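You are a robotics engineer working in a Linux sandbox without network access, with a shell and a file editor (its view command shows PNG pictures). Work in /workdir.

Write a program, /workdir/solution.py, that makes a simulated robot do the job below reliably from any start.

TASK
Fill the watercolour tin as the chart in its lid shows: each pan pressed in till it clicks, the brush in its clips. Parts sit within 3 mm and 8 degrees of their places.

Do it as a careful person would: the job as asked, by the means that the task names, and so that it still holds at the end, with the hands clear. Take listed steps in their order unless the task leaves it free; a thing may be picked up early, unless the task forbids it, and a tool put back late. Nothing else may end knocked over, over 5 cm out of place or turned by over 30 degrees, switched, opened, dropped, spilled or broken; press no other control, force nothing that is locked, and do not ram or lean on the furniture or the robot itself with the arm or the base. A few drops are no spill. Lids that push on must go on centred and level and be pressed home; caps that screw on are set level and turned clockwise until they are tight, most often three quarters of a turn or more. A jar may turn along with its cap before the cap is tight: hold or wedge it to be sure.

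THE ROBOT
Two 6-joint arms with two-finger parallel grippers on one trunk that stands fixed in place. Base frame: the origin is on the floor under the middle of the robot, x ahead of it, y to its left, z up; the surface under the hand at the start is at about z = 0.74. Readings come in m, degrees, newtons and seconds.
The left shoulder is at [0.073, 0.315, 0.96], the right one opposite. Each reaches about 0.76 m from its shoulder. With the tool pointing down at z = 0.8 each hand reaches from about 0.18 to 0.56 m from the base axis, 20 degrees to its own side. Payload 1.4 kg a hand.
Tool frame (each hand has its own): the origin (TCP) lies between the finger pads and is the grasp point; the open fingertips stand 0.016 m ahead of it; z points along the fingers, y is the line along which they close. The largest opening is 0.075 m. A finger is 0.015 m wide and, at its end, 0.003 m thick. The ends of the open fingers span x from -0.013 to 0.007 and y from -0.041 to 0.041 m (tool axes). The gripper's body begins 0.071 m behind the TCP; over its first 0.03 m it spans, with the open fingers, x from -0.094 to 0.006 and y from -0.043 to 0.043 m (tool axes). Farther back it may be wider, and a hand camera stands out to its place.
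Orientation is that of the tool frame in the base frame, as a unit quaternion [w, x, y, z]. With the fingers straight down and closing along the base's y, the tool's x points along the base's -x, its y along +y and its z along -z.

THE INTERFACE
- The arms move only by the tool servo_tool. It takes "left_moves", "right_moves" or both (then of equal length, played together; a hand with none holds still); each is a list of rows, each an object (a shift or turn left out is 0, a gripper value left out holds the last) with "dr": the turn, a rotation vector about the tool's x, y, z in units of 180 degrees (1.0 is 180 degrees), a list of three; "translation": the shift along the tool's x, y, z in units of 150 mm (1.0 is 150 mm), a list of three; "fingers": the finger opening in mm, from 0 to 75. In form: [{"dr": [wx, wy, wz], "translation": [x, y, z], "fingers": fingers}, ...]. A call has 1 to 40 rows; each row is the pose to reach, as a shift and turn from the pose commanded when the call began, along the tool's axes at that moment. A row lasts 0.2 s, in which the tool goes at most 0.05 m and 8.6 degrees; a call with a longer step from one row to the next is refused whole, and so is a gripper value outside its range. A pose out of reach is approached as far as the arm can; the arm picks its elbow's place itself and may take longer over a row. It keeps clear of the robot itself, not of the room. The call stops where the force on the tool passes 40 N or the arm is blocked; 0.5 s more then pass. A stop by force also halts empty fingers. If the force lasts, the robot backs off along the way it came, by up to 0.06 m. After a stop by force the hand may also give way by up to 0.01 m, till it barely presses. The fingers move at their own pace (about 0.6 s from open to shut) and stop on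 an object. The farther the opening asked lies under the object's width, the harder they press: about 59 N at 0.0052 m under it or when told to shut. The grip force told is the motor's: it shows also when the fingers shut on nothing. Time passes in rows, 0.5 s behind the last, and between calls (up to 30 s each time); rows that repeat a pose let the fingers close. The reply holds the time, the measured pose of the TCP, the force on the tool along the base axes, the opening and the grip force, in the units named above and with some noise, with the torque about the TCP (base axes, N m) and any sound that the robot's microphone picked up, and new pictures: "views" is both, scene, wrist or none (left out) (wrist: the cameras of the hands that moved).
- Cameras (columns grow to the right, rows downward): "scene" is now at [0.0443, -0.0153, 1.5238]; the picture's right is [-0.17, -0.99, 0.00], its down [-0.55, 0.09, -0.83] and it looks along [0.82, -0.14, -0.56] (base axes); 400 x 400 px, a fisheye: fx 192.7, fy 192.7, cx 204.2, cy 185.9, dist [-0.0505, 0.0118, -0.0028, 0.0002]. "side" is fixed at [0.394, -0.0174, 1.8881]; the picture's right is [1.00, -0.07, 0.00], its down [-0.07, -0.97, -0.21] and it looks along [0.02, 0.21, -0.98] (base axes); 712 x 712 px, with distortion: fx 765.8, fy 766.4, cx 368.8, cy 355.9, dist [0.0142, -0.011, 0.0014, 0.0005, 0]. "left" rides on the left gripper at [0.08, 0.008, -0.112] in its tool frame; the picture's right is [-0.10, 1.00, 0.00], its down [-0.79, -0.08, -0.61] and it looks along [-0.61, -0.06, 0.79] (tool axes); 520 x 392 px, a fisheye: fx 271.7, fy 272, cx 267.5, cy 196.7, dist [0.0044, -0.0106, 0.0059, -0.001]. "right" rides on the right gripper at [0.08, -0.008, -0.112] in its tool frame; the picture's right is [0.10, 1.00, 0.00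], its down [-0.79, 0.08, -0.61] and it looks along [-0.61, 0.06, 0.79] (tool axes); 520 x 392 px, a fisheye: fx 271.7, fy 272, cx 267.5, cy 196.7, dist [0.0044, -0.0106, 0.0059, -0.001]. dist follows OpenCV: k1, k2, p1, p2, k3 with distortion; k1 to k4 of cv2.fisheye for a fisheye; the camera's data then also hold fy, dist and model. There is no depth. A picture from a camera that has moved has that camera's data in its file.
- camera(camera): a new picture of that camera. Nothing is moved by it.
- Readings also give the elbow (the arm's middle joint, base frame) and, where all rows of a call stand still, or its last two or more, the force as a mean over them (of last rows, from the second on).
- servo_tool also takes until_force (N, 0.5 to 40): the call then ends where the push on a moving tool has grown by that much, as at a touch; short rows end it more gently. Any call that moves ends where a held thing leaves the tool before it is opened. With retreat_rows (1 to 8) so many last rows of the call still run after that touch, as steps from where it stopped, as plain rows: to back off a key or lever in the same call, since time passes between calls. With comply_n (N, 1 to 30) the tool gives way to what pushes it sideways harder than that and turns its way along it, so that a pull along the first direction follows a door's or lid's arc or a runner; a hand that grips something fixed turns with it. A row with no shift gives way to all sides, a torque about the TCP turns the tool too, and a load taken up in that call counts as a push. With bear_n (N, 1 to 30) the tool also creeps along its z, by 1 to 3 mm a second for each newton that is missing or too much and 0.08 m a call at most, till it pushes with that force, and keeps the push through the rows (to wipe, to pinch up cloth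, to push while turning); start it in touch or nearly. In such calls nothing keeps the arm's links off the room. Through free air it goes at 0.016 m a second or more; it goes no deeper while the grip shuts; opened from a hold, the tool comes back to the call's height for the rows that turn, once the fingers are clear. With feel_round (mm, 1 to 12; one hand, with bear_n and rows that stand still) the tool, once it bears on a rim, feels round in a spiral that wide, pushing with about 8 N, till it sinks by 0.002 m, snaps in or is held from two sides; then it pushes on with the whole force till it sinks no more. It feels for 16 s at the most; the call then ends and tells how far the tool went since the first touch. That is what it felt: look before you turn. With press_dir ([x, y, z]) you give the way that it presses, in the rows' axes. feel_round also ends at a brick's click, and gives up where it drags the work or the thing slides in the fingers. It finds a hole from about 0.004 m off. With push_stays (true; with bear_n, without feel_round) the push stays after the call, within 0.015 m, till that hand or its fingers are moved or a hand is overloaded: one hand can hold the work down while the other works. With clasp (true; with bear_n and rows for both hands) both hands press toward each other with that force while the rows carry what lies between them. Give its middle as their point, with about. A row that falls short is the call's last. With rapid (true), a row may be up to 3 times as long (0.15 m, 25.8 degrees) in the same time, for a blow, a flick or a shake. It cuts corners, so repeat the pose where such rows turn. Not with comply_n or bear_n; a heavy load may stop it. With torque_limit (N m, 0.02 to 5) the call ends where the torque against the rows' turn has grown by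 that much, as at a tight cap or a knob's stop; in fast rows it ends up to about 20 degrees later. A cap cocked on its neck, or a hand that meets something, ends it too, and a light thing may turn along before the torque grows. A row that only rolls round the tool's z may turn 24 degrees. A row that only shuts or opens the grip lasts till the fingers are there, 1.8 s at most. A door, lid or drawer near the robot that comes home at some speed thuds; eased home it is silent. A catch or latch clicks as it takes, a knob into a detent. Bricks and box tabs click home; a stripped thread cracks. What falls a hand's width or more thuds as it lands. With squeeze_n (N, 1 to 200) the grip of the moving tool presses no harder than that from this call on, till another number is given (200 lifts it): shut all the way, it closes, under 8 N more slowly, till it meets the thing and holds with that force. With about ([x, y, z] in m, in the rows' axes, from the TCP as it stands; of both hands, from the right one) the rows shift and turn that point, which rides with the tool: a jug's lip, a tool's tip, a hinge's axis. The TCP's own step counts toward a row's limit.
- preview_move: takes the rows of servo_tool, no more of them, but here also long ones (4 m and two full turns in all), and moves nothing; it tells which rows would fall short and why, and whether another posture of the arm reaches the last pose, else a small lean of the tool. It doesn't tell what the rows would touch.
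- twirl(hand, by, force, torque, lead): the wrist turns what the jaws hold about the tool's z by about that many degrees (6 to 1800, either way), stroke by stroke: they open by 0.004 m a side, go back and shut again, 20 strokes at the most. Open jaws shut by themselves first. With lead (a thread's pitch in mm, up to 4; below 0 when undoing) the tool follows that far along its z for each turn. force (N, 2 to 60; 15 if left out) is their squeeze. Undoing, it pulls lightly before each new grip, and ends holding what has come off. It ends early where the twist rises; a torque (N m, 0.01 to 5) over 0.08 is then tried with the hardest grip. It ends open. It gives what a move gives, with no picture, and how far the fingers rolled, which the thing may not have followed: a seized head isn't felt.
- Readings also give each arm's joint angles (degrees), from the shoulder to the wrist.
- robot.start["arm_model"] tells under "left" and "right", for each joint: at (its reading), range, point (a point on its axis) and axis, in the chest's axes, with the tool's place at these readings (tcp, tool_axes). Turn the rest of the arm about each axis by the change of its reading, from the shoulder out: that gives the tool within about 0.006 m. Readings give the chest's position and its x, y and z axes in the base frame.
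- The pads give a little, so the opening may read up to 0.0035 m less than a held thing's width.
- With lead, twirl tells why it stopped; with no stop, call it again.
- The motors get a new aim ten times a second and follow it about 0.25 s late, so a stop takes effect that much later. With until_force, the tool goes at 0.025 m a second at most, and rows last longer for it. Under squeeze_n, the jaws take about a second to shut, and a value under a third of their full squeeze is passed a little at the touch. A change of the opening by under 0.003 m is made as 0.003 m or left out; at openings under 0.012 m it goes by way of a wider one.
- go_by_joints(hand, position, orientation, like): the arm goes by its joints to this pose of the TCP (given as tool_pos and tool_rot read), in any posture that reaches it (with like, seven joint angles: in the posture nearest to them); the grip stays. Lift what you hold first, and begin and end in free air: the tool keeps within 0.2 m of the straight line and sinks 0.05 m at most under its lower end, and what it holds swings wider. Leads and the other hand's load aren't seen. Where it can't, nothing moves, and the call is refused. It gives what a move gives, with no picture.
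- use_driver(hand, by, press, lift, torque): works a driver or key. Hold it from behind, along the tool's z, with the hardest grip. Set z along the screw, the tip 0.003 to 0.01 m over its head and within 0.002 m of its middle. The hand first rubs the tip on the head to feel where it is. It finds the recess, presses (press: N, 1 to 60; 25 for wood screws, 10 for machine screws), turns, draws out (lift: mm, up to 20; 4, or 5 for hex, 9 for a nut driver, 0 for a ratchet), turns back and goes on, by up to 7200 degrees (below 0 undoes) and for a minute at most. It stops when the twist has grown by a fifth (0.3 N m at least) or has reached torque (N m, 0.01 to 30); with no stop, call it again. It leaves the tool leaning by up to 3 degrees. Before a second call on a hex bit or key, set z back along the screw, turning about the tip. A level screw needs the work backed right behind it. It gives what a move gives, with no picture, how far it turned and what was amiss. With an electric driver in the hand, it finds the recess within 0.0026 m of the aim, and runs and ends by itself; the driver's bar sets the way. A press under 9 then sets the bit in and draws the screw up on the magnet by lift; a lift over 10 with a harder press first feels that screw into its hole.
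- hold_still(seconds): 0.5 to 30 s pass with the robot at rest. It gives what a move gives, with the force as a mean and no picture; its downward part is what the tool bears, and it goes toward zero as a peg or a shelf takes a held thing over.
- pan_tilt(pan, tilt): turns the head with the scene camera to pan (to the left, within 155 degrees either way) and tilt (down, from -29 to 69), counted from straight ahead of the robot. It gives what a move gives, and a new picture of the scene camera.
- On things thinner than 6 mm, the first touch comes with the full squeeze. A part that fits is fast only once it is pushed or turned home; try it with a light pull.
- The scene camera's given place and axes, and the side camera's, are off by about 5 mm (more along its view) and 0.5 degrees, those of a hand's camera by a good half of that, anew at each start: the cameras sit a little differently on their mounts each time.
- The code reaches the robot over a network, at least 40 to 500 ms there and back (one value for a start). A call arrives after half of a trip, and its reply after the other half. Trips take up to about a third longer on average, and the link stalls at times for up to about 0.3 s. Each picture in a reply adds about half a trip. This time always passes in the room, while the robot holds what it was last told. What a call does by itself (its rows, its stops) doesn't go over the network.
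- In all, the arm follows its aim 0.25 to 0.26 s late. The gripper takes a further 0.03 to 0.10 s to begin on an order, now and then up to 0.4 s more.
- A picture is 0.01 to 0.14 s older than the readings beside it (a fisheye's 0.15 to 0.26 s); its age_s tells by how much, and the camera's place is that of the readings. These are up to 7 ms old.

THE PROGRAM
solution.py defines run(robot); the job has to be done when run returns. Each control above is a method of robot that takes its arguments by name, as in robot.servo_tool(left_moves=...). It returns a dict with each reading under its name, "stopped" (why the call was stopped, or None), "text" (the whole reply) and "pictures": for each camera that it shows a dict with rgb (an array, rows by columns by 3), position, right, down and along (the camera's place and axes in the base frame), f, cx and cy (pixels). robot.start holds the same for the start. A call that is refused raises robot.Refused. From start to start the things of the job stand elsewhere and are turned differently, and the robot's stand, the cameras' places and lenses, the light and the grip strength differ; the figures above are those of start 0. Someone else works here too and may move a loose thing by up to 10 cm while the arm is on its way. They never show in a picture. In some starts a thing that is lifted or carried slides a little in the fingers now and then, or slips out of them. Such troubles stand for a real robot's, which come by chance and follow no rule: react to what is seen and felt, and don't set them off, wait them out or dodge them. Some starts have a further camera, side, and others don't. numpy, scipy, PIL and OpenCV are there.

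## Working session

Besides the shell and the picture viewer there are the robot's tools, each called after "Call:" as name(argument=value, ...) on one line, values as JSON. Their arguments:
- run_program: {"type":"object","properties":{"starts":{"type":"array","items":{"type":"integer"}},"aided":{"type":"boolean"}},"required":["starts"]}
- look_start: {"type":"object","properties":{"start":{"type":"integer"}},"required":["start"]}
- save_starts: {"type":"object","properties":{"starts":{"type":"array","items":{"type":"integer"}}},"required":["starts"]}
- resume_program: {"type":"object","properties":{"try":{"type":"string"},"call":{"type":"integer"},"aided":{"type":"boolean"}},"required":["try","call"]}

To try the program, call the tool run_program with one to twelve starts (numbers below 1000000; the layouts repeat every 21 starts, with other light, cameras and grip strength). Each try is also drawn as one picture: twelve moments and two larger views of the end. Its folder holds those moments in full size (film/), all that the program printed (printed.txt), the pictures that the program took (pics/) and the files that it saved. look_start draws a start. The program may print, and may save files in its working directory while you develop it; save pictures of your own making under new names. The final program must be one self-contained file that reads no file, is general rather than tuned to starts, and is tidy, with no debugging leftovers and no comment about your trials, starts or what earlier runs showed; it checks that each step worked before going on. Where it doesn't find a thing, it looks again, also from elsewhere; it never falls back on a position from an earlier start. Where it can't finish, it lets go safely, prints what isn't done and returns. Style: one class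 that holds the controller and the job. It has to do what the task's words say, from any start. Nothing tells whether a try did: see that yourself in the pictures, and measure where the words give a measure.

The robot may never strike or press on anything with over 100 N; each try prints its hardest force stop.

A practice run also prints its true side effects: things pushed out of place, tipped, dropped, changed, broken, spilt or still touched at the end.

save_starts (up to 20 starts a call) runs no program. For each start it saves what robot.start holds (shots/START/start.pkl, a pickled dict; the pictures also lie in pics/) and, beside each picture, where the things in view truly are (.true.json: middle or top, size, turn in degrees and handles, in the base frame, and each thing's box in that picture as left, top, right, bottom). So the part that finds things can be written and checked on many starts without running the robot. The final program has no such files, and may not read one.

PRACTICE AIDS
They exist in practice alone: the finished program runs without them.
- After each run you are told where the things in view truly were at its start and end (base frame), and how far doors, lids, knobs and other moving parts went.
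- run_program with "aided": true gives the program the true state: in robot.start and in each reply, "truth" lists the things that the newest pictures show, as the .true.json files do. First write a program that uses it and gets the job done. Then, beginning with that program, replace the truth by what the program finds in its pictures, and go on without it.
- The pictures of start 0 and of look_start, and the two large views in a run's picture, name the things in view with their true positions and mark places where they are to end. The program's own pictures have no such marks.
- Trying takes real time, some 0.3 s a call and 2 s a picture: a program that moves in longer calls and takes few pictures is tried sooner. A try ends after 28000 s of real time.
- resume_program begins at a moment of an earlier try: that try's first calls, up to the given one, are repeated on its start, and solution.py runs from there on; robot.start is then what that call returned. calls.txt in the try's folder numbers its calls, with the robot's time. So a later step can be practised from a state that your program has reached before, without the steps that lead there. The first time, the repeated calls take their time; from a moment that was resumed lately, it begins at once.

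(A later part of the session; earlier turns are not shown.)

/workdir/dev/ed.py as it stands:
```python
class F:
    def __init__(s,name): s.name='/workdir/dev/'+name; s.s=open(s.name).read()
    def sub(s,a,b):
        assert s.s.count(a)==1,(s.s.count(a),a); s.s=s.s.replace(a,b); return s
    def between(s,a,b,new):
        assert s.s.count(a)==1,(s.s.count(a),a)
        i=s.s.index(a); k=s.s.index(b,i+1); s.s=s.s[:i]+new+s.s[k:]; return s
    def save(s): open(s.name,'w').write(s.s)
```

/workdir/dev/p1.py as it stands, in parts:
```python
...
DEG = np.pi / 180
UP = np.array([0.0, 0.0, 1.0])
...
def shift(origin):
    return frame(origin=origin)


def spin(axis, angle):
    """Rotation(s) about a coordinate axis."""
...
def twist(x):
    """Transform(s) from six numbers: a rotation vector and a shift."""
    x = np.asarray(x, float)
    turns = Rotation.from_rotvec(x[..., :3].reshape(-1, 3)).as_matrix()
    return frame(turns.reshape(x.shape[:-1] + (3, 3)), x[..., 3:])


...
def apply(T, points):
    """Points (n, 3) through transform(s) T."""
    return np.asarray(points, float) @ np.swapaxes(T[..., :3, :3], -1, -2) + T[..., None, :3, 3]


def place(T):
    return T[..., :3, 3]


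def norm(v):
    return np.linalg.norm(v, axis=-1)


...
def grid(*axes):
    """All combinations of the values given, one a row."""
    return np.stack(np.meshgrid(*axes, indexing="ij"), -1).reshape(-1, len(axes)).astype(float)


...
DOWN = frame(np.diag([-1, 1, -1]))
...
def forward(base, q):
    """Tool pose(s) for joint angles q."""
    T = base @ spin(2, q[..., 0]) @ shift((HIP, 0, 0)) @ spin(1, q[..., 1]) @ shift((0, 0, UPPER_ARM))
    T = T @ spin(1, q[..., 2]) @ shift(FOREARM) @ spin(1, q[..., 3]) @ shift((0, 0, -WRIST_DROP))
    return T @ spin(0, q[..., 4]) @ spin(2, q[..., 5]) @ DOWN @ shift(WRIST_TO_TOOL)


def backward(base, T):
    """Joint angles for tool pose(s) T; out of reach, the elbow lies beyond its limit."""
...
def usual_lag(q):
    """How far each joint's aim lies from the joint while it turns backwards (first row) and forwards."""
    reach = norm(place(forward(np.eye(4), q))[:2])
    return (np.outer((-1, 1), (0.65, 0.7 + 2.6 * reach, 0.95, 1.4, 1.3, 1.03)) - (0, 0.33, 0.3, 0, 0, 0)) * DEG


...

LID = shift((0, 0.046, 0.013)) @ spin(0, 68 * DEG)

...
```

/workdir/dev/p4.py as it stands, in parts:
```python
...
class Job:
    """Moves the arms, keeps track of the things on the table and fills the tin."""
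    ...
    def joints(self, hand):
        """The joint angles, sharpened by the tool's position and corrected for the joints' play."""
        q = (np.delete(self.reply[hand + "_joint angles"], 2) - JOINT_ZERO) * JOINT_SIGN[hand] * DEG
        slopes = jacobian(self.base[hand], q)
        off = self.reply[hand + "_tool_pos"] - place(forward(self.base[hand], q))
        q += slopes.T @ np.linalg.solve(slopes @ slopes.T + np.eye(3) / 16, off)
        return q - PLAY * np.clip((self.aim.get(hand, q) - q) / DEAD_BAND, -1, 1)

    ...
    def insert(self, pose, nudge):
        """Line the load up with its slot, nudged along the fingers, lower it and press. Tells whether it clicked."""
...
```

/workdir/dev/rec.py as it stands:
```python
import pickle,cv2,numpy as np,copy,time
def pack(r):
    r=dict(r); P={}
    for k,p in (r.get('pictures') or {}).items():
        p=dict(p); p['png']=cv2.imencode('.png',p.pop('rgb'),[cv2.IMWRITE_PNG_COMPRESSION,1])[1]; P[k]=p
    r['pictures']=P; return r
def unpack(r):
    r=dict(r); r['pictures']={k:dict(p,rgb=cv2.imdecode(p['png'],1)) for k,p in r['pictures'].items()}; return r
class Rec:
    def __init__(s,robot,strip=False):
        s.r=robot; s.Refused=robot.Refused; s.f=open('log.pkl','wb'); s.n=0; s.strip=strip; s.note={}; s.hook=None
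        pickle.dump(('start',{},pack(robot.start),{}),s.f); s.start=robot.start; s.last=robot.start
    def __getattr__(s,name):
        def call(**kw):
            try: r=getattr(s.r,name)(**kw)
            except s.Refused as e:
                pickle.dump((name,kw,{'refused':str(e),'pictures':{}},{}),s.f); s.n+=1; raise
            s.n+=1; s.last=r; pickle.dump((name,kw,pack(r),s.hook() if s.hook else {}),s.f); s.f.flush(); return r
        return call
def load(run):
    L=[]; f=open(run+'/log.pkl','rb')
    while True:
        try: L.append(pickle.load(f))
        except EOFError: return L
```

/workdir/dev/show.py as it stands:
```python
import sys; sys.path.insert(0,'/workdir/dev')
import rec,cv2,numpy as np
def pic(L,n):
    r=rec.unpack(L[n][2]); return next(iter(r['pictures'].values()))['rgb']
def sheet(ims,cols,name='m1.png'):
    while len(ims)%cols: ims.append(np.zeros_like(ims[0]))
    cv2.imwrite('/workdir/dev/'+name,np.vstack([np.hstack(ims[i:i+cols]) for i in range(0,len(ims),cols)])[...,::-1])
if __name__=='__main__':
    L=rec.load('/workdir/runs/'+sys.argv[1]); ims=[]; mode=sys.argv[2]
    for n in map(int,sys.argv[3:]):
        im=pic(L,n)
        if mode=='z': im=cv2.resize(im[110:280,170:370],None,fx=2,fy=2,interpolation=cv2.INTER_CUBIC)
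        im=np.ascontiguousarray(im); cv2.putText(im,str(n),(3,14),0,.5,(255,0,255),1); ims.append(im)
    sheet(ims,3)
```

```bash
cd /workdir; grep -n -E "FETCH|held|Trying|DONE|left [a-z]* (pan|brush)|heard" runs/023_start29/dbg.txt | cut -d: -f2- | cut -c1-150 | head -90; python - <<'E'
import sys; sys.path.insert(0,'dev')
import rec
for run in ('023_start29','022_start29','021_start29','020_start29','023_start30','021_start30'):
    try: L=rec.load('runs/'+run)
    except Exception as e: print(run,e); continue
    t0=None; print(run,len(L),L[-1][2].get('time'))
    for n,(name,kw,r,x) in enumerate(L):
        if 'time' not in r or not x.get('hand'): continue
        g=r[x['hand']+'_finger_gap']; f=r[x['hand']+'_finger_force']
        hold=f>20 and g>0.003
        if hold and t0 is None: t0=r['time']; n0=n
        if not hold and t0 is not None:
            print('  held calls %d-%d for %.0f s'%(n0,n,r['time']-t0),'SLIP' if f>20 else '',r['stopped'] and r['stopped'][:60]); t0=None
E
```

```text
 59 FETCH cadmium pan t=146
 59 Trying again: there is no way to take the thing to its place
 61 FETCH mauve pan t=150
 75   held [ 1.9  0.  19.1] gap 0.0177
 79 Trying again: stopped in row 11 (right hand): the held thing left the tool; the commanded pose is now the measured one
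 83 Trying again: the fingers do not hold the thing
 85 FETCH umber pan t=204
 96   held [ 3.3 -0.  16. ] gap 0.0288
104 Trying again: stopped in row 9 (right hand): the held thing left the tool; the commanded pose is now the measured one
108 Trying again: the fingers do not hold the thing
110 FETCH gamboge pan t=261
130   held [ 2.5  0.  16.3] gap 0.0288
224   left gamboge pan true [ 3.5  7.2 11. ] yaw 1 tilt 2
234   left gamboge pan true [194.2 152.2  -5. ] yaw 23 tilt 0
234 FETCH crimson pan t=586
256   held [ 1.1 -0.  17.6] gap 0.0288
274    heard snap
276   DONE crimson pan true [ 0.1 -0.8  0. ] yaw 1 tilt 0
276 FETCH cobalt pan t=704
296   held [-2.1 -0.  16. ] gap 0.0288
385   left cobalt pan true [ 3.9 11.2  9. ] yaw 1 tilt 3
395   left cobalt pan true [152.4 165.6  -5. ] yaw -39 tilt 0
395 FETCH viridian pan t=1000
416   held [ 1.4  0.  18. ] gap 0.0288
440    heard snap
442   DONE viridian pan true [ 0.3 -0.6  0. ] yaw -1 tilt 0
442 FETCH lampblack pan t=1135
464   held [ 2.4  0.  14.7] gap 0.0288
566   left lampblack pan true [ 2.9  8.9 13. ] yaw 1 tilt 3
576   left lampblack pan true [145.3 143.7  -5. ] yaw -69 tilt 0
576 FETCH gamboge pan t=1482
588   held [ 2.4  0.  18. ] gap 0.0288
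603    heard snap
605   DONE gamboge pan true [-0.4 -0.5  0. ] yaw 0 tilt 0
605 FETCH cadmium pan t=1552
605 Trying again: there is no way to take the thing to its place
607 FETCH mauve pan t=1555
611 Trying again: a thing is not where it was
613 FETCH umber pan t=1570
615 Trying again: the pan has another colour than it seemed
617 FETCH cobalt pan t=1579
631   held [ 1.4  0.  14.8] gap 0.0291
704   left cobalt pan true [-3.1  1.8 20. ] yaw 0 tilt 1
708 Trying again: stopped in row 15 (right hand): the held thing left the tool; the commanded pose is now the measured one
712 Trying again: the fingers do not hold the thing
714 FETCH lampblack pan t=1796
734   held [-1.  0. 14.] gap 0.0288
842   left lampblack pan true [ 4.1 11.   9. ] yaw 0 tilt 4
852   left lampblack pan true [149.6 138.3  -5. ] yaw -70 tilt 0
852 FETCH lampblack pan t=2162
868   held [-1.4  0.  13.6] gap 0.0288
976   left lampblack pan true [ 6.3 13.8  6. ] yaw 1 tilt 5
989   left lampblack pan true [149.9 137.3  -5. ] yaw -71 tilt 0
989 FETCH cadmium pan t=2532
999   held [ 3.1 -0.  17.6] gap 0.0288
1014    heard snap
1016   DONE cadmium pan true [0.2 0.1 0. ] yaw -1 tilt 0
1016 FETCH cobalt pan t=2600
1021 Trying again: a thing is not where it was
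1023 FETCH lampblack pan t=2614
1048   held [-3.5 -0.  13.9] gap 0.0288
1191   left lampblack pan true [3.2 7.5 7. ] yaw 0 tilt 4
1204   left lampblack pan true [148.9 137.   -5. ] yaw -71 tilt 0
1204 FETCH lampblack pan t=3148
1225   held [-2.6 -0.  13.7] gap 0.0288
1372   left lampblack pan true [2.9 5.3 7. ] yaw 0 tilt 4
1385   left lampblack pan true [148.3 138.9  -5. ] yaw -71 tilt 0
1385 FETCH lampblack pan t=3683
1407   held [ 2.2  0.  17.7] gap 0.0288
1546   left lampblack pan true [5.7 9.9 7. ] yaw 1 tilt 10
1557   left lampblack pan true [145.6 145.9  -5. ] yaw -40 tilt 0
1557 FETCH lampblack pan t=4189
1576   held [-3.  -0.  12.9] gap 0.0288
1708   left lampblack pan true [ 3.5 10.1 12. ] yaw 1 tilt 5
1721   left lampblack pan true [147.2 144.4  -5. ] yaw -72 tilt 0
1737 FETCH umber pan t=4710
1739 Trying again: the pan has another colour than it seemed
1741 FETCH umber pan t=4719
1743 Trying again: the pan has another colour than it seemed
1745 FETCH mauve pan t=4728
1760 Trying again: the fingers do not hold the thing
1762 FETCH cobalt pan t=4776
1764 Trying again: the pan has another colour than it seemed
1766 FETCH umber pan t=4787
1768 Trying again: a thing is not where it was
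1770 FETCH umber pan t=4797
1772 Trying again: a thing is not where it was
1774 FETCH umber pan t=4808
1792 Trying again: stopped in row 1 (left hand): the force on the tool passed its limit at 40 N (the readings are from after the stop); the commanded 
023_start29 1806 4891.4
  held calls 75-79 for 10 s SLIP stopped in row 11 (right hand): the held thing left the tool
  held calls 96-104 for 20 s SLIP stopped in row 9 (right hand): the held thing left the tool;
  held calls 130-231 for 258 s  None
  held calls 256-276 for 51 s  None
  held calls 296-392 for 234 s  None
  held calls 416-442 for 69 s  None
  held calls 464-573 for 281 s  None
  held calls 588-605 for 38 s  None
  held calls 631-708 for 170 s SLIP stopped in row 15 (right hand): the held thing left the tool
  held calls 734-849 for 303 s  None
  held calls 868-986 for 322 s  None
  held calls 999-1016 for 40 s  None
  held calls 1048-1201 for 458 s  None
  held calls 1225-1382 for 470 s  None
  held calls 1407-1554 for 433 s  None
  held calls 1576-1718 for 416 s  None
022_start29 [Errno 2] No such file or directory: 'runs/022_start29/log.pkl'
021_start29 [Errno 2] No such file or directory: 'runs/021_start29/log.pkl'
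020_start29 389 1404.7
  held calls 40-50 for 24 s  None
  held calls 62-76 for 31 s  None
  held calls 84-97 for 27 s  None
  held calls 112-125 for 29 s  None
  held calls 133-148 for 31 s  None
  held calls 194-207 for 34 s  None
  held calls 310-323 for 31 s  None
023_start30 1312 3182.2
  held calls 76-93 for 46 s  None
  held calls 105-124 for 47 s  None
  held calls 136-157 for 52 s  None
  held calls 171-273 for 265 s  None
  held calls 288-315 for 69 s  None
  held calls 327-344 for 41 s  None
  held calls 357-438 for 194 s  None
  held calls 457-555 for 244 s  None
  held calls 570-587 for 40 s  None
  held calls 598-618 for 48 s  None
  held calls 644-722 for 176 s  None
  held calls 735-812 for 172 s  None
  held calls 829-917 for 210 s  None
  held calls 931-1009 for 176 s  None
  held calls 1023-1104 for 187 s  None
  held calls 1117-1216 for 248 s  None
  held calls 1230-1307 for 173 s  None
021_start30 [Errno 2] No such file or directory: 'runs/021_start30/log.pkl'
```

```bash
cd /workdir; cat > dev/a3.py <<'E'
import sys; sys.path.insert(0,'/workdir/dev')
from p4 import *
import rec,pickle
np.set_printoptions(suppress=True,linewidth=220,precision=2,sign=' ')
def calls(run):
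    L=rec.load('/workdir/runs/'+run)
    class R: start=L[0][2]
    j=Job(R); out=[]
    for n in range(2,len(L)-1):
        name,kw,r,x=L[n]
        if name!='servo_tool' or 'time' not in r or r['stopped'] or 'time' not in L[n-1][2] or not x.get('hand'): continue
        h=x['hand']; a0=x['qc'].get(h)
        if a0 is None or h+'_moves' not in kw: continue
        rows=np.array([[*np.array(w['dr'])*np.pi,*np.array(w['translation'])*.15] for w in kw[h+'_moves']])
        aims=backward(j.base[h],forward(j.base[h],a0)@twist(rows))
        j.reply=L[n-1][2]; j.aim={h:a0}; q0=j.joints(h); j.reply=r; j.aim={h:aims[-1]}; q1=j.joints(h)
        out.append(SimpleNamespace(run=run,n=n,h=h,tag=x['tag'],a0=a0,aims=aims,q0=q0,q1=q1,dt=r['time']-L[n-1][2]['time'],load=x['held'] is not None,F=r[h+'_contact_force']))
    return out
if __name__=='__main__':
    D=sum([calls(r) for r in sys.argv[1:]],[]); pickle.dump(D,open('/workdir/dev/a3.pkl','wb')); print(len(D))
E
python dev/a3.py 023_start29 023_start30; cat > dev/a4.py <<'E'
from a3 import *
D=pickle.load(open('/workdir/dev/a3.pkl','rb'))
S=[d for d in D if len(d.aims)>=12 and np.abs(d.aims[-2]-d.aims[-4]).max()<1e-6 and np.abs(d.aims[-1]-d.aims[-2]).max()>1e-4]
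print(len(S))
for jn in range(6):
  print('joint',jn)
  for run in ('023_start29','023_start30'):
   for h in ('left','right'):
    for sg in (1,-1):
      R=[]
      for d in S:
        if d.run!=run or d.h!=h: continue
        last=d.aims[-2,jn]-d.aims[-1,jn]
        if last*sg<1e-4: continue
        reach=norm(place(forward(np.eye(4),d.q1))[:2]); mv=(d.q1-d.q0)[jn]/DEG
        R.append((reach,(d.aims[-2,jn]-d.q1[jn])/DEG,mv,usual_lag(d.q1)[int(sg>0),jn]/DEG))
      if len(R)<4: continue
      R=np.array(R); s=''
      for lo,hi in ((0.2,.4),(.4,.48),(.48,.54),(.54,.7)):
        m=(R[:,0]>lo)&(R[:,0]<=hi)&((R[:,2]*sg>.08)|(jn>2))
        if m.sum()>2: s+=' | r%.2f n%3d %5.2f±%.2f (%5.2f)'%(R[m,0].mean(),m.sum(),R[m,1].mean(),R[m,1].std(),R[m,3].mean())
      print(' ',run[-2:],h[0],'%+d'%sg,'stuck %d/%d'%((R[:,2]*sg<.08).sum(),len(R)),s)
E
cd dev; python a4.py
```

```text
3078
1228
joint 0
  29 l +1 stuck 0/17  | r0.31 n  4  0.52±0.13 ( 0.65) | r0.46 n 10  0.29±0.24 ( 0.65)
  29 l -1 stuck 12/130  | r0.47 n108 -0.99±0.09 (-0.65) | r0.49 n  6 -0.76±0.16 (-0.65)
  29 r +1 stuck 0/4 
  30 l +1 stuck 0/18  | r0.32 n  4  0.45±0.08 ( 0.65) | r0.53 n 10  0.50±0.11 ( 0.65)
  30 r +1 stuck 0/6  | r0.43 n  6  0.67±0.06 ( 0.65)
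  30 r -1 stuck 0/9  | r0.43 n  8 -0.49±0.11 (-0.65)
joint 1
  29 l +1 stuck 8/83  | r0.31 n 24  0.28±0.42 ( 1.19) | r0.46 n 29  0.45±0.48 ( 1.57) | r0.51 n 18  1.02±0.28 ( 1.69) | r0.54 n  4  0.95±0.22 ( 1.78)
  29 l -1 stuck 477/663  | r0.31 n 24 -2.68±0.13 (-1.84) | r0.47 n122 -3.37±0.47 (-2.25) | r0.50 n 26 -2.75±0.29 (-2.33) | r0.55 n 14 -2.94±0.12 (-2.45)
  29 r +1 stuck 0/24  | r0.38 n  4  1.20±0.12 ( 1.35) | r0.44 n 12  1.40±0.15 ( 1.51) | r0.52 n  8  1.34±0.23 ( 1.71)
  29 r -1 stuck 0/5  | r0.45 n  3 -2.37±0.10 (-2.20)
  30 l +1 stuck 0/93  | r0.31 n 20  1.19±0.14 ( 1.19) | r0.46 n  3  1.53±0.11 ( 1.56) | r0.53 n 54  1.61±0.20 ( 1.74) | r0.57 n 16  1.48±0.32 ( 1.86)
  30 l -1 stuck 6/55  | r0.53 n 27 -2.44±0.16 (-2.40) | r0.58 n 21 -2.48±0.31 (-2.53)
  30 r +1 stuck 0/45  | r0.31 n  5  1.12±0.23 ( 1.19) | r0.44 n 34  1.38±0.16 ( 1.51) | r0.51 n  6  1.67±0.18 ( 1.70)
  30 r -1 stuck 0/15  | r0.43 n 14 -2.18±0.10 (-2.16)
joint 2
  29 l +1 stuck 129/337  | r0.48 n192  2.16±0.32 ( 0.65) | r0.49 n  7  1.59±0.72 ( 0.65) | r0.54 n  8  1.15±0.51 ( 0.65)
  29 l -1 stuck 0/8  | r0.48 n  6  0.08±0.72 (-1.25)
  30 l +1 stuck 0/18  | r0.52 n  9  0.39±0.49 ( 0.65) | r0.58 n  8  0.46±0.50 ( 0.65)
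  30 l -1 stuck 0/12  | r0.53 n  7 -0.94±0.41 (-1.25) | r0.57 n  3 -0.31±0.65 (-1.25)
  30 r +1 stuck 0/7  | r0.43 n  6  0.54±0.11 ( 0.65)
joint 3
  29 l -1 stuck 314/682  | r0.31 n 77 -2.32±0.25 (-1.40) | r0.47 n476 -2.62±0.38 (-1.40) | r0.50 n 90 -2.07±0.40 (-1.40) | r0.55 n 39 -2.29±0.35 (-1.40)
  29 r -1 stuck 17/46  | r0.38 n  7 -1.17±0.17 (-1.40) | r0.44 n 27 -1.06±0.25 (-1.40) | r0.52 n 12 -1.28±0.24 (-1.40)
  30 l -1 stuck 73/223  | r0.31 n 24 -1.36±0.26 (-1.40) | r0.45 n  6 -1.54±0.16 (-1.40) | r0.53 n138 -1.44±0.31 (-1.40) | r0.57 n 55 -1.36±0.39 (-1.40)
  30 r -1 stuck 41/115  | r0.35 n  9 -1.48±0.61 (-1.40) | r0.43 n 98 -1.19±0.40 (-1.40) | r0.51 n  8 -0.83±0.25 (-1.40)
joint 4
  29 l +1 stuck 340/645  | r0.31 n 68  1.77±0.25 ( 1.30) | r0.47 n443  2.33±0.20 ( 1.30) | r0.50 n 97  2.27±0.42 ( 1.30) | r0.55 n 37  2.58±0.22 ( 1.30)
  29 r +1 stuck 26/42  | r0.38 n  8  0.93±0.11 ( 1.30) | r0.44 n 23  1.01±0.14 ( 1.30) | r0.52 n 11  1.08±0.19 ( 1.30)
  30 l +1 stuck 93/171  | r0.31 n 16  1.35±0.15 ( 1.30) | r0.46 n  5  1.30±0.16 ( 1.30) | r0.53 n108  1.39±0.15 ( 1.30) | r0.57 n 42  1.33±0.17 ( 1.30)
  30 r +1 stuck 49/89  | r0.35 n  6  1.63±0.47 ( 1.30) | r0.43 n 78  1.39±0.33 ( 1.30) | r0.51 n  5  1.31±0.05 ( 1.30)
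joint 5
  29 l +1 stuck 175/224  | r0.31 n 42  0.12±0.23 ( 1.03) | r0.47 n151  0.34±0.14 ( 1.03) | r0.50 n 17  0.51±0.23 ( 1.03) | r0.54 n 14  0.02±0.13 ( 1.03)
  29 r +1 stuck 7/10  | r0.38 n  3  0.89±0.09 ( 1.03) | r0.44 n  3  1.01±0.08 ( 1.03) | r0.51 n  4  1.05±0.07 ( 1.03)
  30 l +1 stuck 29/35  | r0.32 n  8  1.00±0.22 ( 1.03) | r0.44 n  3  0.99±0.08 ( 1.03) | r0.53 n 18  0.88±0.11 ( 1.03) | r0.58 n  6  1.10±0.12 ( 1.03)
  30 r +1 stuck 11/25  | r0.44 n 21  0.99±0.14 ( 1.03)
```

```bash
cd /workdir/dev; python - <<'E'
from a3 import *
D=pickle.load(open('a3.pkl','rb'))
for d in D:
    if d.run=='023_start29' and d.h=='left' and d.n<116 and len(d.aims)>2:
        dirn=np.sign(d.aims[-2]-d.aims[-3]); ul=np.choose((dirn>0).astype(int),usual_lag(d.q1))
        print(d.n,d.tag,len(d.aims),(d.aims[-1]-d.q1)/DEG,(d.aims[-1]-d.q1-ul)/DEG,d.q1/DEG)
L=rec.load('/workdir/runs/023_start29')
for n,(name,kw,r,x) in enumerate(L[:120]):
    t=r.get('text','')
    ex=[l for l in t.split('\n') if not l.startswith(('time','left_','right_','chest','head','left joints','right joints')) and l.strip()]
    if ex or name!='servo_tool': print(n,name,x.get('hand'),ex[:2] if 'picture' not in ' '.join(ex) else [e for e in ex if 'picture' not in e][:2])
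E
```

```text
2 prep 10 [-0.23  0.36  0.72 -1.28 -1.19  0.57] [ 0.42  2.12  1.97  0.12  0.11  1.6 ] [ 10.92   5.5   28.63 -44.74  -0.03   0.44]
4 prep 4 [-0.21  0.37  0.64 -1.26 -1.18  0.57] [ 0.44  2.14  1.89  0.14  0.12  1.6 ] [ 10.89   5.49  28.7  -44.75  -0.04   0.44]
7 prep 10 [ 0.2   0.   -1.37  1.34 -1.13 -0.25] [ 0.85  1.68 -0.12  2.74  0.17  0.78] [ 42.45   5.3   12.12 -16.94  -0.04   0.82]
31 prep 23 [ 0.09  1.77 -1.72 -0.95  0.66 -0.63] [ 0.74  4.06 -0.47  0.45  1.96  0.4 ] [-45.91  51.65 -39.86 -24.08  -1.9    0.56]
33 prep 20 [ 0.67  1.85 -1.49  1.44  1.17  1.18] [ 1.32  4.16 -0.24  2.84  2.47  2.21] [-36.39  56.32 -48.4  -11.34  -0.05  71.11]
35 prep 25 [-0.75 -1.86  1.08 -1.36  1.38 -0.94] [-0.1  -3.38  0.43  0.04  0.08 -1.97] [-50.32  20.62  11.45 -61.07   2.44 -44.21]
37 prep 11 [-0.7   1.16 -0.76  1.12 -1.16 -0.67] [-0.05  3.53  0.49  2.52  0.14  0.36] [-54.08  55.73 -47.16 -17.7    0.76 -69.33]
39 prep 21 [ 0.24 -2.43  0.94 -1.34 -1.2   0.85] [ 0.89 -0.12  2.19  0.06  0.1   1.88] [-18.74  52.95 -42.43 -22.87   0.26   1.21]
41 prep 10 [-0.29 -1.57  0.28 -0.37 -1.03  0.52] [ 0.36  0.48  1.53  1.03  0.27  1.55] [-26.36  37.92 -15.9  -23.33   0.07   1.64]
43 prep 10 [ 0.06 -1.64  0.37 -0.99 -0.86  0.08] [ 0.71  0.31  1.62  0.41  0.44  1.11] [ -1.19  29.08  -1.39 -28.28   0.45   1.69]
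45 prep 10 [-0.07  1.19 -0.44  0.72 -0.57 -0.27] [ 0.58  3.45 -1.09  2.12 -1.87 -1.3 ] [ -1.16  58.13 -51.58 -12.35   0.4    1.63]
47 prep 16 [ 0.66 -0.92  1.07 -1.43 -1.22 -0.81] [ 1.31  0.76  2.32 -0.03  0.08  0.22] [ 41.99   4.24  11.58 -16.97   0.65  -0.22]
112 fetch 18 [-0.11  0.99 -1.76  0.8   0.47  0.64] [-0.76  3.15 -0.51  2.2  -0.83  1.67] [-19.4   51.64 -37.56 -12.66  -1.09  26.24]
114 fetch 11 [-0.61  1.22  0.09 -2.    1.75  0.06] [ 0.04 -0.25  1.34 -0.6   3.05 -0.97] [-22.59  35.97   8.99 -61.68   9.06  28.29]
0 start None []
1 go_by_joints None []
6 go_by_joints left []
13 pan_tilt None []
61 go_by_joints right []
79 servo_tool right ['stopped in row 11 (right hand): the held thing left the tool; the commanded pose is now the measured one']
81 go_by_joints right []
85 go_by_joints right []
104 servo_tool right ['stopped in row 9 (right hand): the held thing left the tool; the commanded pose is now the measured one']
106 go_by_joints right []
110 go_by_joints right []
```

```bash
cd /workdir; grep -E "FETCH|held|Trying|DONE|left [a-z]* (pan|brush)|heard|sink.*true" runs/023_start30/dbg.txt | cut -c1-120 | head -64; awk '$1>=644 && $1<=668' runs/023_start30/dbg.txt | grep -v settle | cut -c1-150
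```

```text
 65 FETCH cadmium pan t=160
 76   held [ 3.2  0.  17.5] gap 0.0289
 89   sink n2 [-0.6  0.1  0.3] true [-0.5 -0.7  2. ] yaw 0 tilt 4
 91    heard snap
 93   DONE cadmium pan true [-0.5 -0.7  0. ] yaw 0 tilt 0
 93 FETCH mauve pan t=235
105   held [ 5.5  0.  17.9] gap 0.0286
120   sink n2 [-0.3  2.1  0.4] true [-0.2 -0.3  1. ] yaw 0 tilt 3
122    heard snap
124   DONE mauve pan true [-0.2 -0.3  0. ] yaw 0 tilt 0
124 FETCH umber pan t=314
136   held [ 1.3 -0.  17.8] gap 0.0289
153   sink n3 [-0.7 -0.3  1.3] true [-1.8 -0.   4. ] yaw 0 tilt 4
155    heard snap
157   DONE umber pan true [ 0.2 -0.2  0. ] yaw 0 tilt 0
157 FETCH gamboge pan t=396
171   held [ 4.3  0.  16.4] gap 0.0289
198   sink n2 [ 0.9 -1.5  1. ] true [ 0.4 -0.5  2. ] yaw 0 tilt 2
213   sink n1 [ 0.1 -1.   1. ] true [-0.7 -1.3  2. ] yaw 0 tilt 2
235   sink n3 [ 0.  -1.3  2.6] true [ 2.4 -0.7  4. ] yaw 0 tilt 3
259   sink n3 [1.  0.2 1.3] true [-0.6 -0.3  2. ] yaw 1 tilt 2
265   left gamboge pan true [ 0.5  0.5 17. ] yaw 1 tilt 2
272   sink n2 [-2.2  2.  -0. ] true [257.8 104.2   1. ] yaw -66 tilt 20
276   left gamboge pan true [258.1 107.2  -5. ] yaw -69 tilt 0
276 FETCH crimson pan t=709
288   held [ 3.9  0.  17.1] gap 0.0286
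295 Trying again: the place has gone out of reach
311   sink n1 [0.8 0.3 1. ] true [ 0.7 -0.1  1. ] yaw 0 tilt 2
313    heard snap
315   DONE crimson pan true [ 0.7 -0.1  0. ] yaw 0 tilt 0
315 FETCH cobalt pan t=815
327   held [ 3.8  0.  17.8] gap 0.0289
340   sink n2 [ 0.7 -0.   0.5] true [ 0.9 -0.7  1. ] yaw 0 tilt 0
342    heard snap
344   DONE cobalt pan true [-0.1 -0.6  0. ] yaw 0 tilt 0
344 FETCH viridian pan t=888
357   held [ 1.   0.  14.7] gap 0.0289
371   sink n2 [-0.6 -0.6  0.3] true [-0.  -0.9  2. ] yaw 0 tilt 1
392   sink n3 [0.7 0.1 1.1] true [-0.  -0.9  2. ] yaw 0 tilt 0
407   sink n3 [-0.4 -0.2  3. ] true [ 3.1 -0.2  4. ] yaw 0 tilt 1
424   sink n2 [-0.4  1.4  0.5] true [2.2 0.9 3. ] yaw 0 tilt 2
430   left viridian pan true [ 2.3  1.9 21. ] yaw 0 tilt 2
437   sink n2 [-2.5  2.7 -0.6] true [192.6  62.3  -4. ] yaw -66 tilt 6
441   left viridian pan true [192.6  62.3  -5. ] yaw -66 tilt 0
441 FETCH lampblack pan t=1119
445 Trying again: a thing is not where it was
447 FETCH gamboge pan t=1131
457   held [ 1.5 -0.  16.1] gap 0.0289
471   sink n3 [-1.4  0.4  1.7] true [1.6 1.4 3. ] yaw 0 tilt 2
491   sink n3 [-1.  -0.9  1.7] true [1.7 2.4 3. ] yaw 0 tilt 1
521   sink n3 [-1.2 -0.5  2.3] true [2.6 1.3 4. ] yaw 0 tilt 0
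542   sink n3 [-0.8 -0.4  1.1] true [ 0.4 -0.8  2. ] yaw 1 tilt 4
548   left gamboge pan true [-0.4  2.3 20. ] yaw 0 tilt 4
554   sink n1 [-2.4 -0.5  0.3] true [-146.9  105.4   -1. ] yaw 55 tilt 1
558   left gamboge pan true [-147.8  106.5   -5. ] yaw 55 tilt 0
558 FETCH viridian pan t=1408
570   held [ 1.6 -0.  17.3] gap 0.0289
583   sink n2 [0.2 0.4 0.9] true [ 0.8 -0.4  1. ] yaw 1 tilt 1
585    heard snap
587   DONE viridian pan true [-0.2 -0.3  0. ] yaw 1 tilt 0
587 FETCH gamboge pan t=1481
598   held [ 2.1 -0.  17.4] gap 0.0289
614   sink n3 [-0.1 -0.2  1.2] true [-0.6 -0.7  1. ] yaw 0 tilt 1
616    heard snap
644   held [ 1.  -0.  12.6] gap 0.0065
644   plan right final 3.7 pitch 6 w 9 [ 35.4  56.6 -20.5 -39.    2.7  62.4]
647   load [ 0.4  0.2 12.5] turn [-0.   0.1 -0. ] true [ 1.1 -0.4 12.5] tilt 6/13
647   plan right final 4.0 pitch 6 w 9 [ 35.4  56.4 -20.1 -39.3   2.8  62.1]
649   load [ 0.6  0.1 12.3] turn [0.  0.8 0. ] true [ 1.1 -0.2 12.5] tilt 0/12
650   line 16 n1 [-0.7 -1.5] z 14.9 [0.1 0.6 0.1]
651   load [ 0.7  0.1 11.9] turn [0. 1. 0.] true [ 1.3 -0.2 12.7] tilt 1/12
653   line 8 n2 [0.5 0.3] z 8.5 [-0.8 -0.2  0.1]
654   load [-0.4  0.1 12.1] turn [-0.   1.1 -0. ] true [ 1.3  0.4 13. ] tilt 1/14
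656   line 8 n2 [0.7 0.5] z 9.2 [-0.9  0.   0. ]
659   sink n3 [ 0.3 -0.8  1. ] true [-1.6  0.   1. ] yaw 0 tilt 14
660    F [-1.6, -0.9, 12.2] press 0.7632 true [-1.6  0.   1. ] yaw 0 tilt 15
661    F [-1.0, -0.1, 15.1] press 0.7623 true [-1.6  0.   1. ] yaw 0 tilt 16
662    F [-1.0, 0.5, 20.5] press 0.7612 true [-1.6  0.   1. ] yaw 0 tilt 22
663    F [-1.3, -1.4, 26.4] press 0.7591 true [-1.6  0.   1. ] yaw 0 tilt 25
664    F [-1.2, -0.7, 3.2] press 0.7645 true [-1.6  0.   1. ] yaw 0 tilt 25
666   load [ 0.5  0.2 11.9] turn [0.  1.3 0.1] true [ 2.5 -0.3 12.3] tilt 1/24
667   line 16 n1 [ 0.6 -1. ] z 16.1 [-0.7 -0.2 -0.1]
668   load [ 0.6  0.2 11.7] turn [0.  1.5 0.1] true [ 1.  -0.2 12.2] tilt 1/26
```

```bash
cd /workdir; python - <<'E'
import sys; sys.path.insert(0,'dev')
import rec
L=rec.load('runs/023_start29')
print([n for n in list(range(100,260)) if L[n][2].get('pictures')])
E
python dev/show.py 023_start29 f 108 133 135 142 259 710 2>&1 | tail -1
```

```text
[101, 108, 113, 115, 121, 133, 135, 142, 148, 166, 171, 174, 186, 190, 196, 205, 207, 215, 227, 234, 236, 238, 247, 259]
StopIteration
```

```bash
cd /workdir; python dev/show.py 023_start29 f 108 133 135 142 259 712
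```

```text
(no output)
```

View /workdir/dev/m1.png

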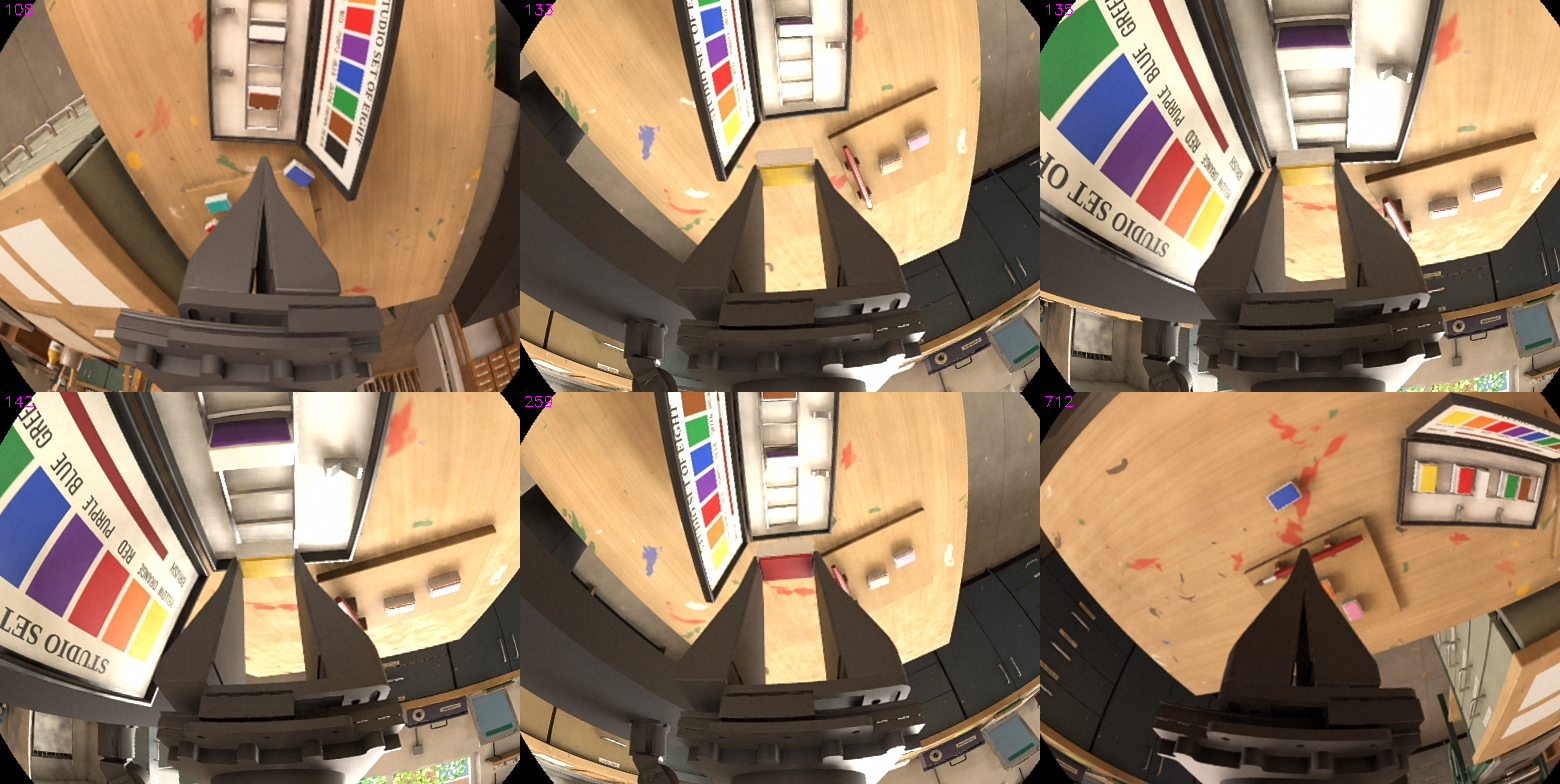

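```bash
cd /workdir/dev; cp p4.py p4_v2.py; cp p3.py p3_v2.py; python - <<'E'
from ed import F
F('p1.py').sub('''    return (np.outer((-1, 1), (0.65, 0.7 + 2.6 * reach, 0.95, 1.4, 1.3, 1.03)) - (0, 0.33, 0.3, 0, 0, 0)) * DEG
''','''    return (np.outer((-1, 1), (0.6, 0.85 + 2.1 * reach, 0.85, 1.35, 1.3, 1.0)) - (0, 0.4, 0.3, 0, 0, 0)) * DEG
''').sub('''LID = shift''','''def pokes(yaws, pitches, height):
    """Tool poses that put the lowest part of the fingertips on a thing's middle, at z = height."""
    yaw, pitch = grid(yaws, pitches).T * DEG
    tips = np.outer(np.clip(pitch / (10 * DEG), -1, 1), (-0.0045, 0, 0)) + (0.001, 0, 0.016)
    return shift(height * UP) @ spin(2, yaw) @ DOWN @ spin(1, -pitch) @ shift(-tips)


LID = shift''').save()
from p1 import *
for T in pokes((0,),(-15,0,15),0.006): print(np.round(apply(T,[(0.0065,0,.016),(-.004,0,.016)])*1e3,1))
E
python - <<'E'
import sys; sys.path.insert(0,'/workdir/dev')
import rec,json
L=rec.load('/workdir/runs/023_start30')
for t in L[660][2]['truth']:
    if 'brush' in t['name'] or 'tin' in t['name']: print(t)
E
```

```text
[[-1.   0.   6.3]
 [ 9.2  0.   3.5]]
[[-5.5  0.   6. ]
 [ 5.   0.   6. ]]
[[-9.7  0.   3.4]
 [ 0.5  0.   6.1]]
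{'name': 'watercolour tin', 'centre': [0.425, -0.063, 0.746], 'size': [0.206, 0.092, 0.013], 'yaw': 95.0, 'tilt': 0, 'foot_top_z': [0.74, 0.753]}
{'name': 'travel brush', 'centre': [0.455, -0.062, 0.752], 'size': [0.132, 0.009, 0.009], 'yaw': 95.0, 'tilt': 15, 'foot_top_z': [0.746, 0.758]}
{'name': 'watercolour tin lid', 'centre': [0.355, -0.07, 0.795], 'handles': [[0.339, -0.071, 0.837]], 'moves': 'turns', 'axis': [0.09, -1.0, 0.0], 'pivot': [0.378, -0.068, 0.753], 'now': 112.0, 'shut_open': [0.0, 112.0]}
{'name': 'brush board', 'centre': [0.489, -0.27, 0.751], 'size': [0.15, 0.15, 0.023], 'yaw': -90.0, 'tilt': 0, 'foot_top_z': [0.74, 0.763]}
```

```bash
cd /workdir; python - <<'E'
import sys; sys.path.insert(0,'dev')
import rec,cv2,numpy as np
from show import pic,sheet
L=rec.load('runs/023_start30')
ns=[n for n in range(640,830) if L[n][2].get('pictures')]; print(ns)
ims=[np.ascontiguousarray(cv2.resize(pic(L,n)[20:260,140:400],None,fx=2,fy=2,interpolation=cv2.INTER_CUBIC)) for n in (647,649,654)]
sheet(ims,3)
E
```

```text
[647, 649, 651, 654, 666, 668, 670, 680, 684, 687, 696, 698, 702, 716, 725, 727, 729, 731, 738, 740, 742, 746, 758, 761, 763, 773, 778, 780, 791, 793, 795, 807, 815, 818, 820, 822]
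```

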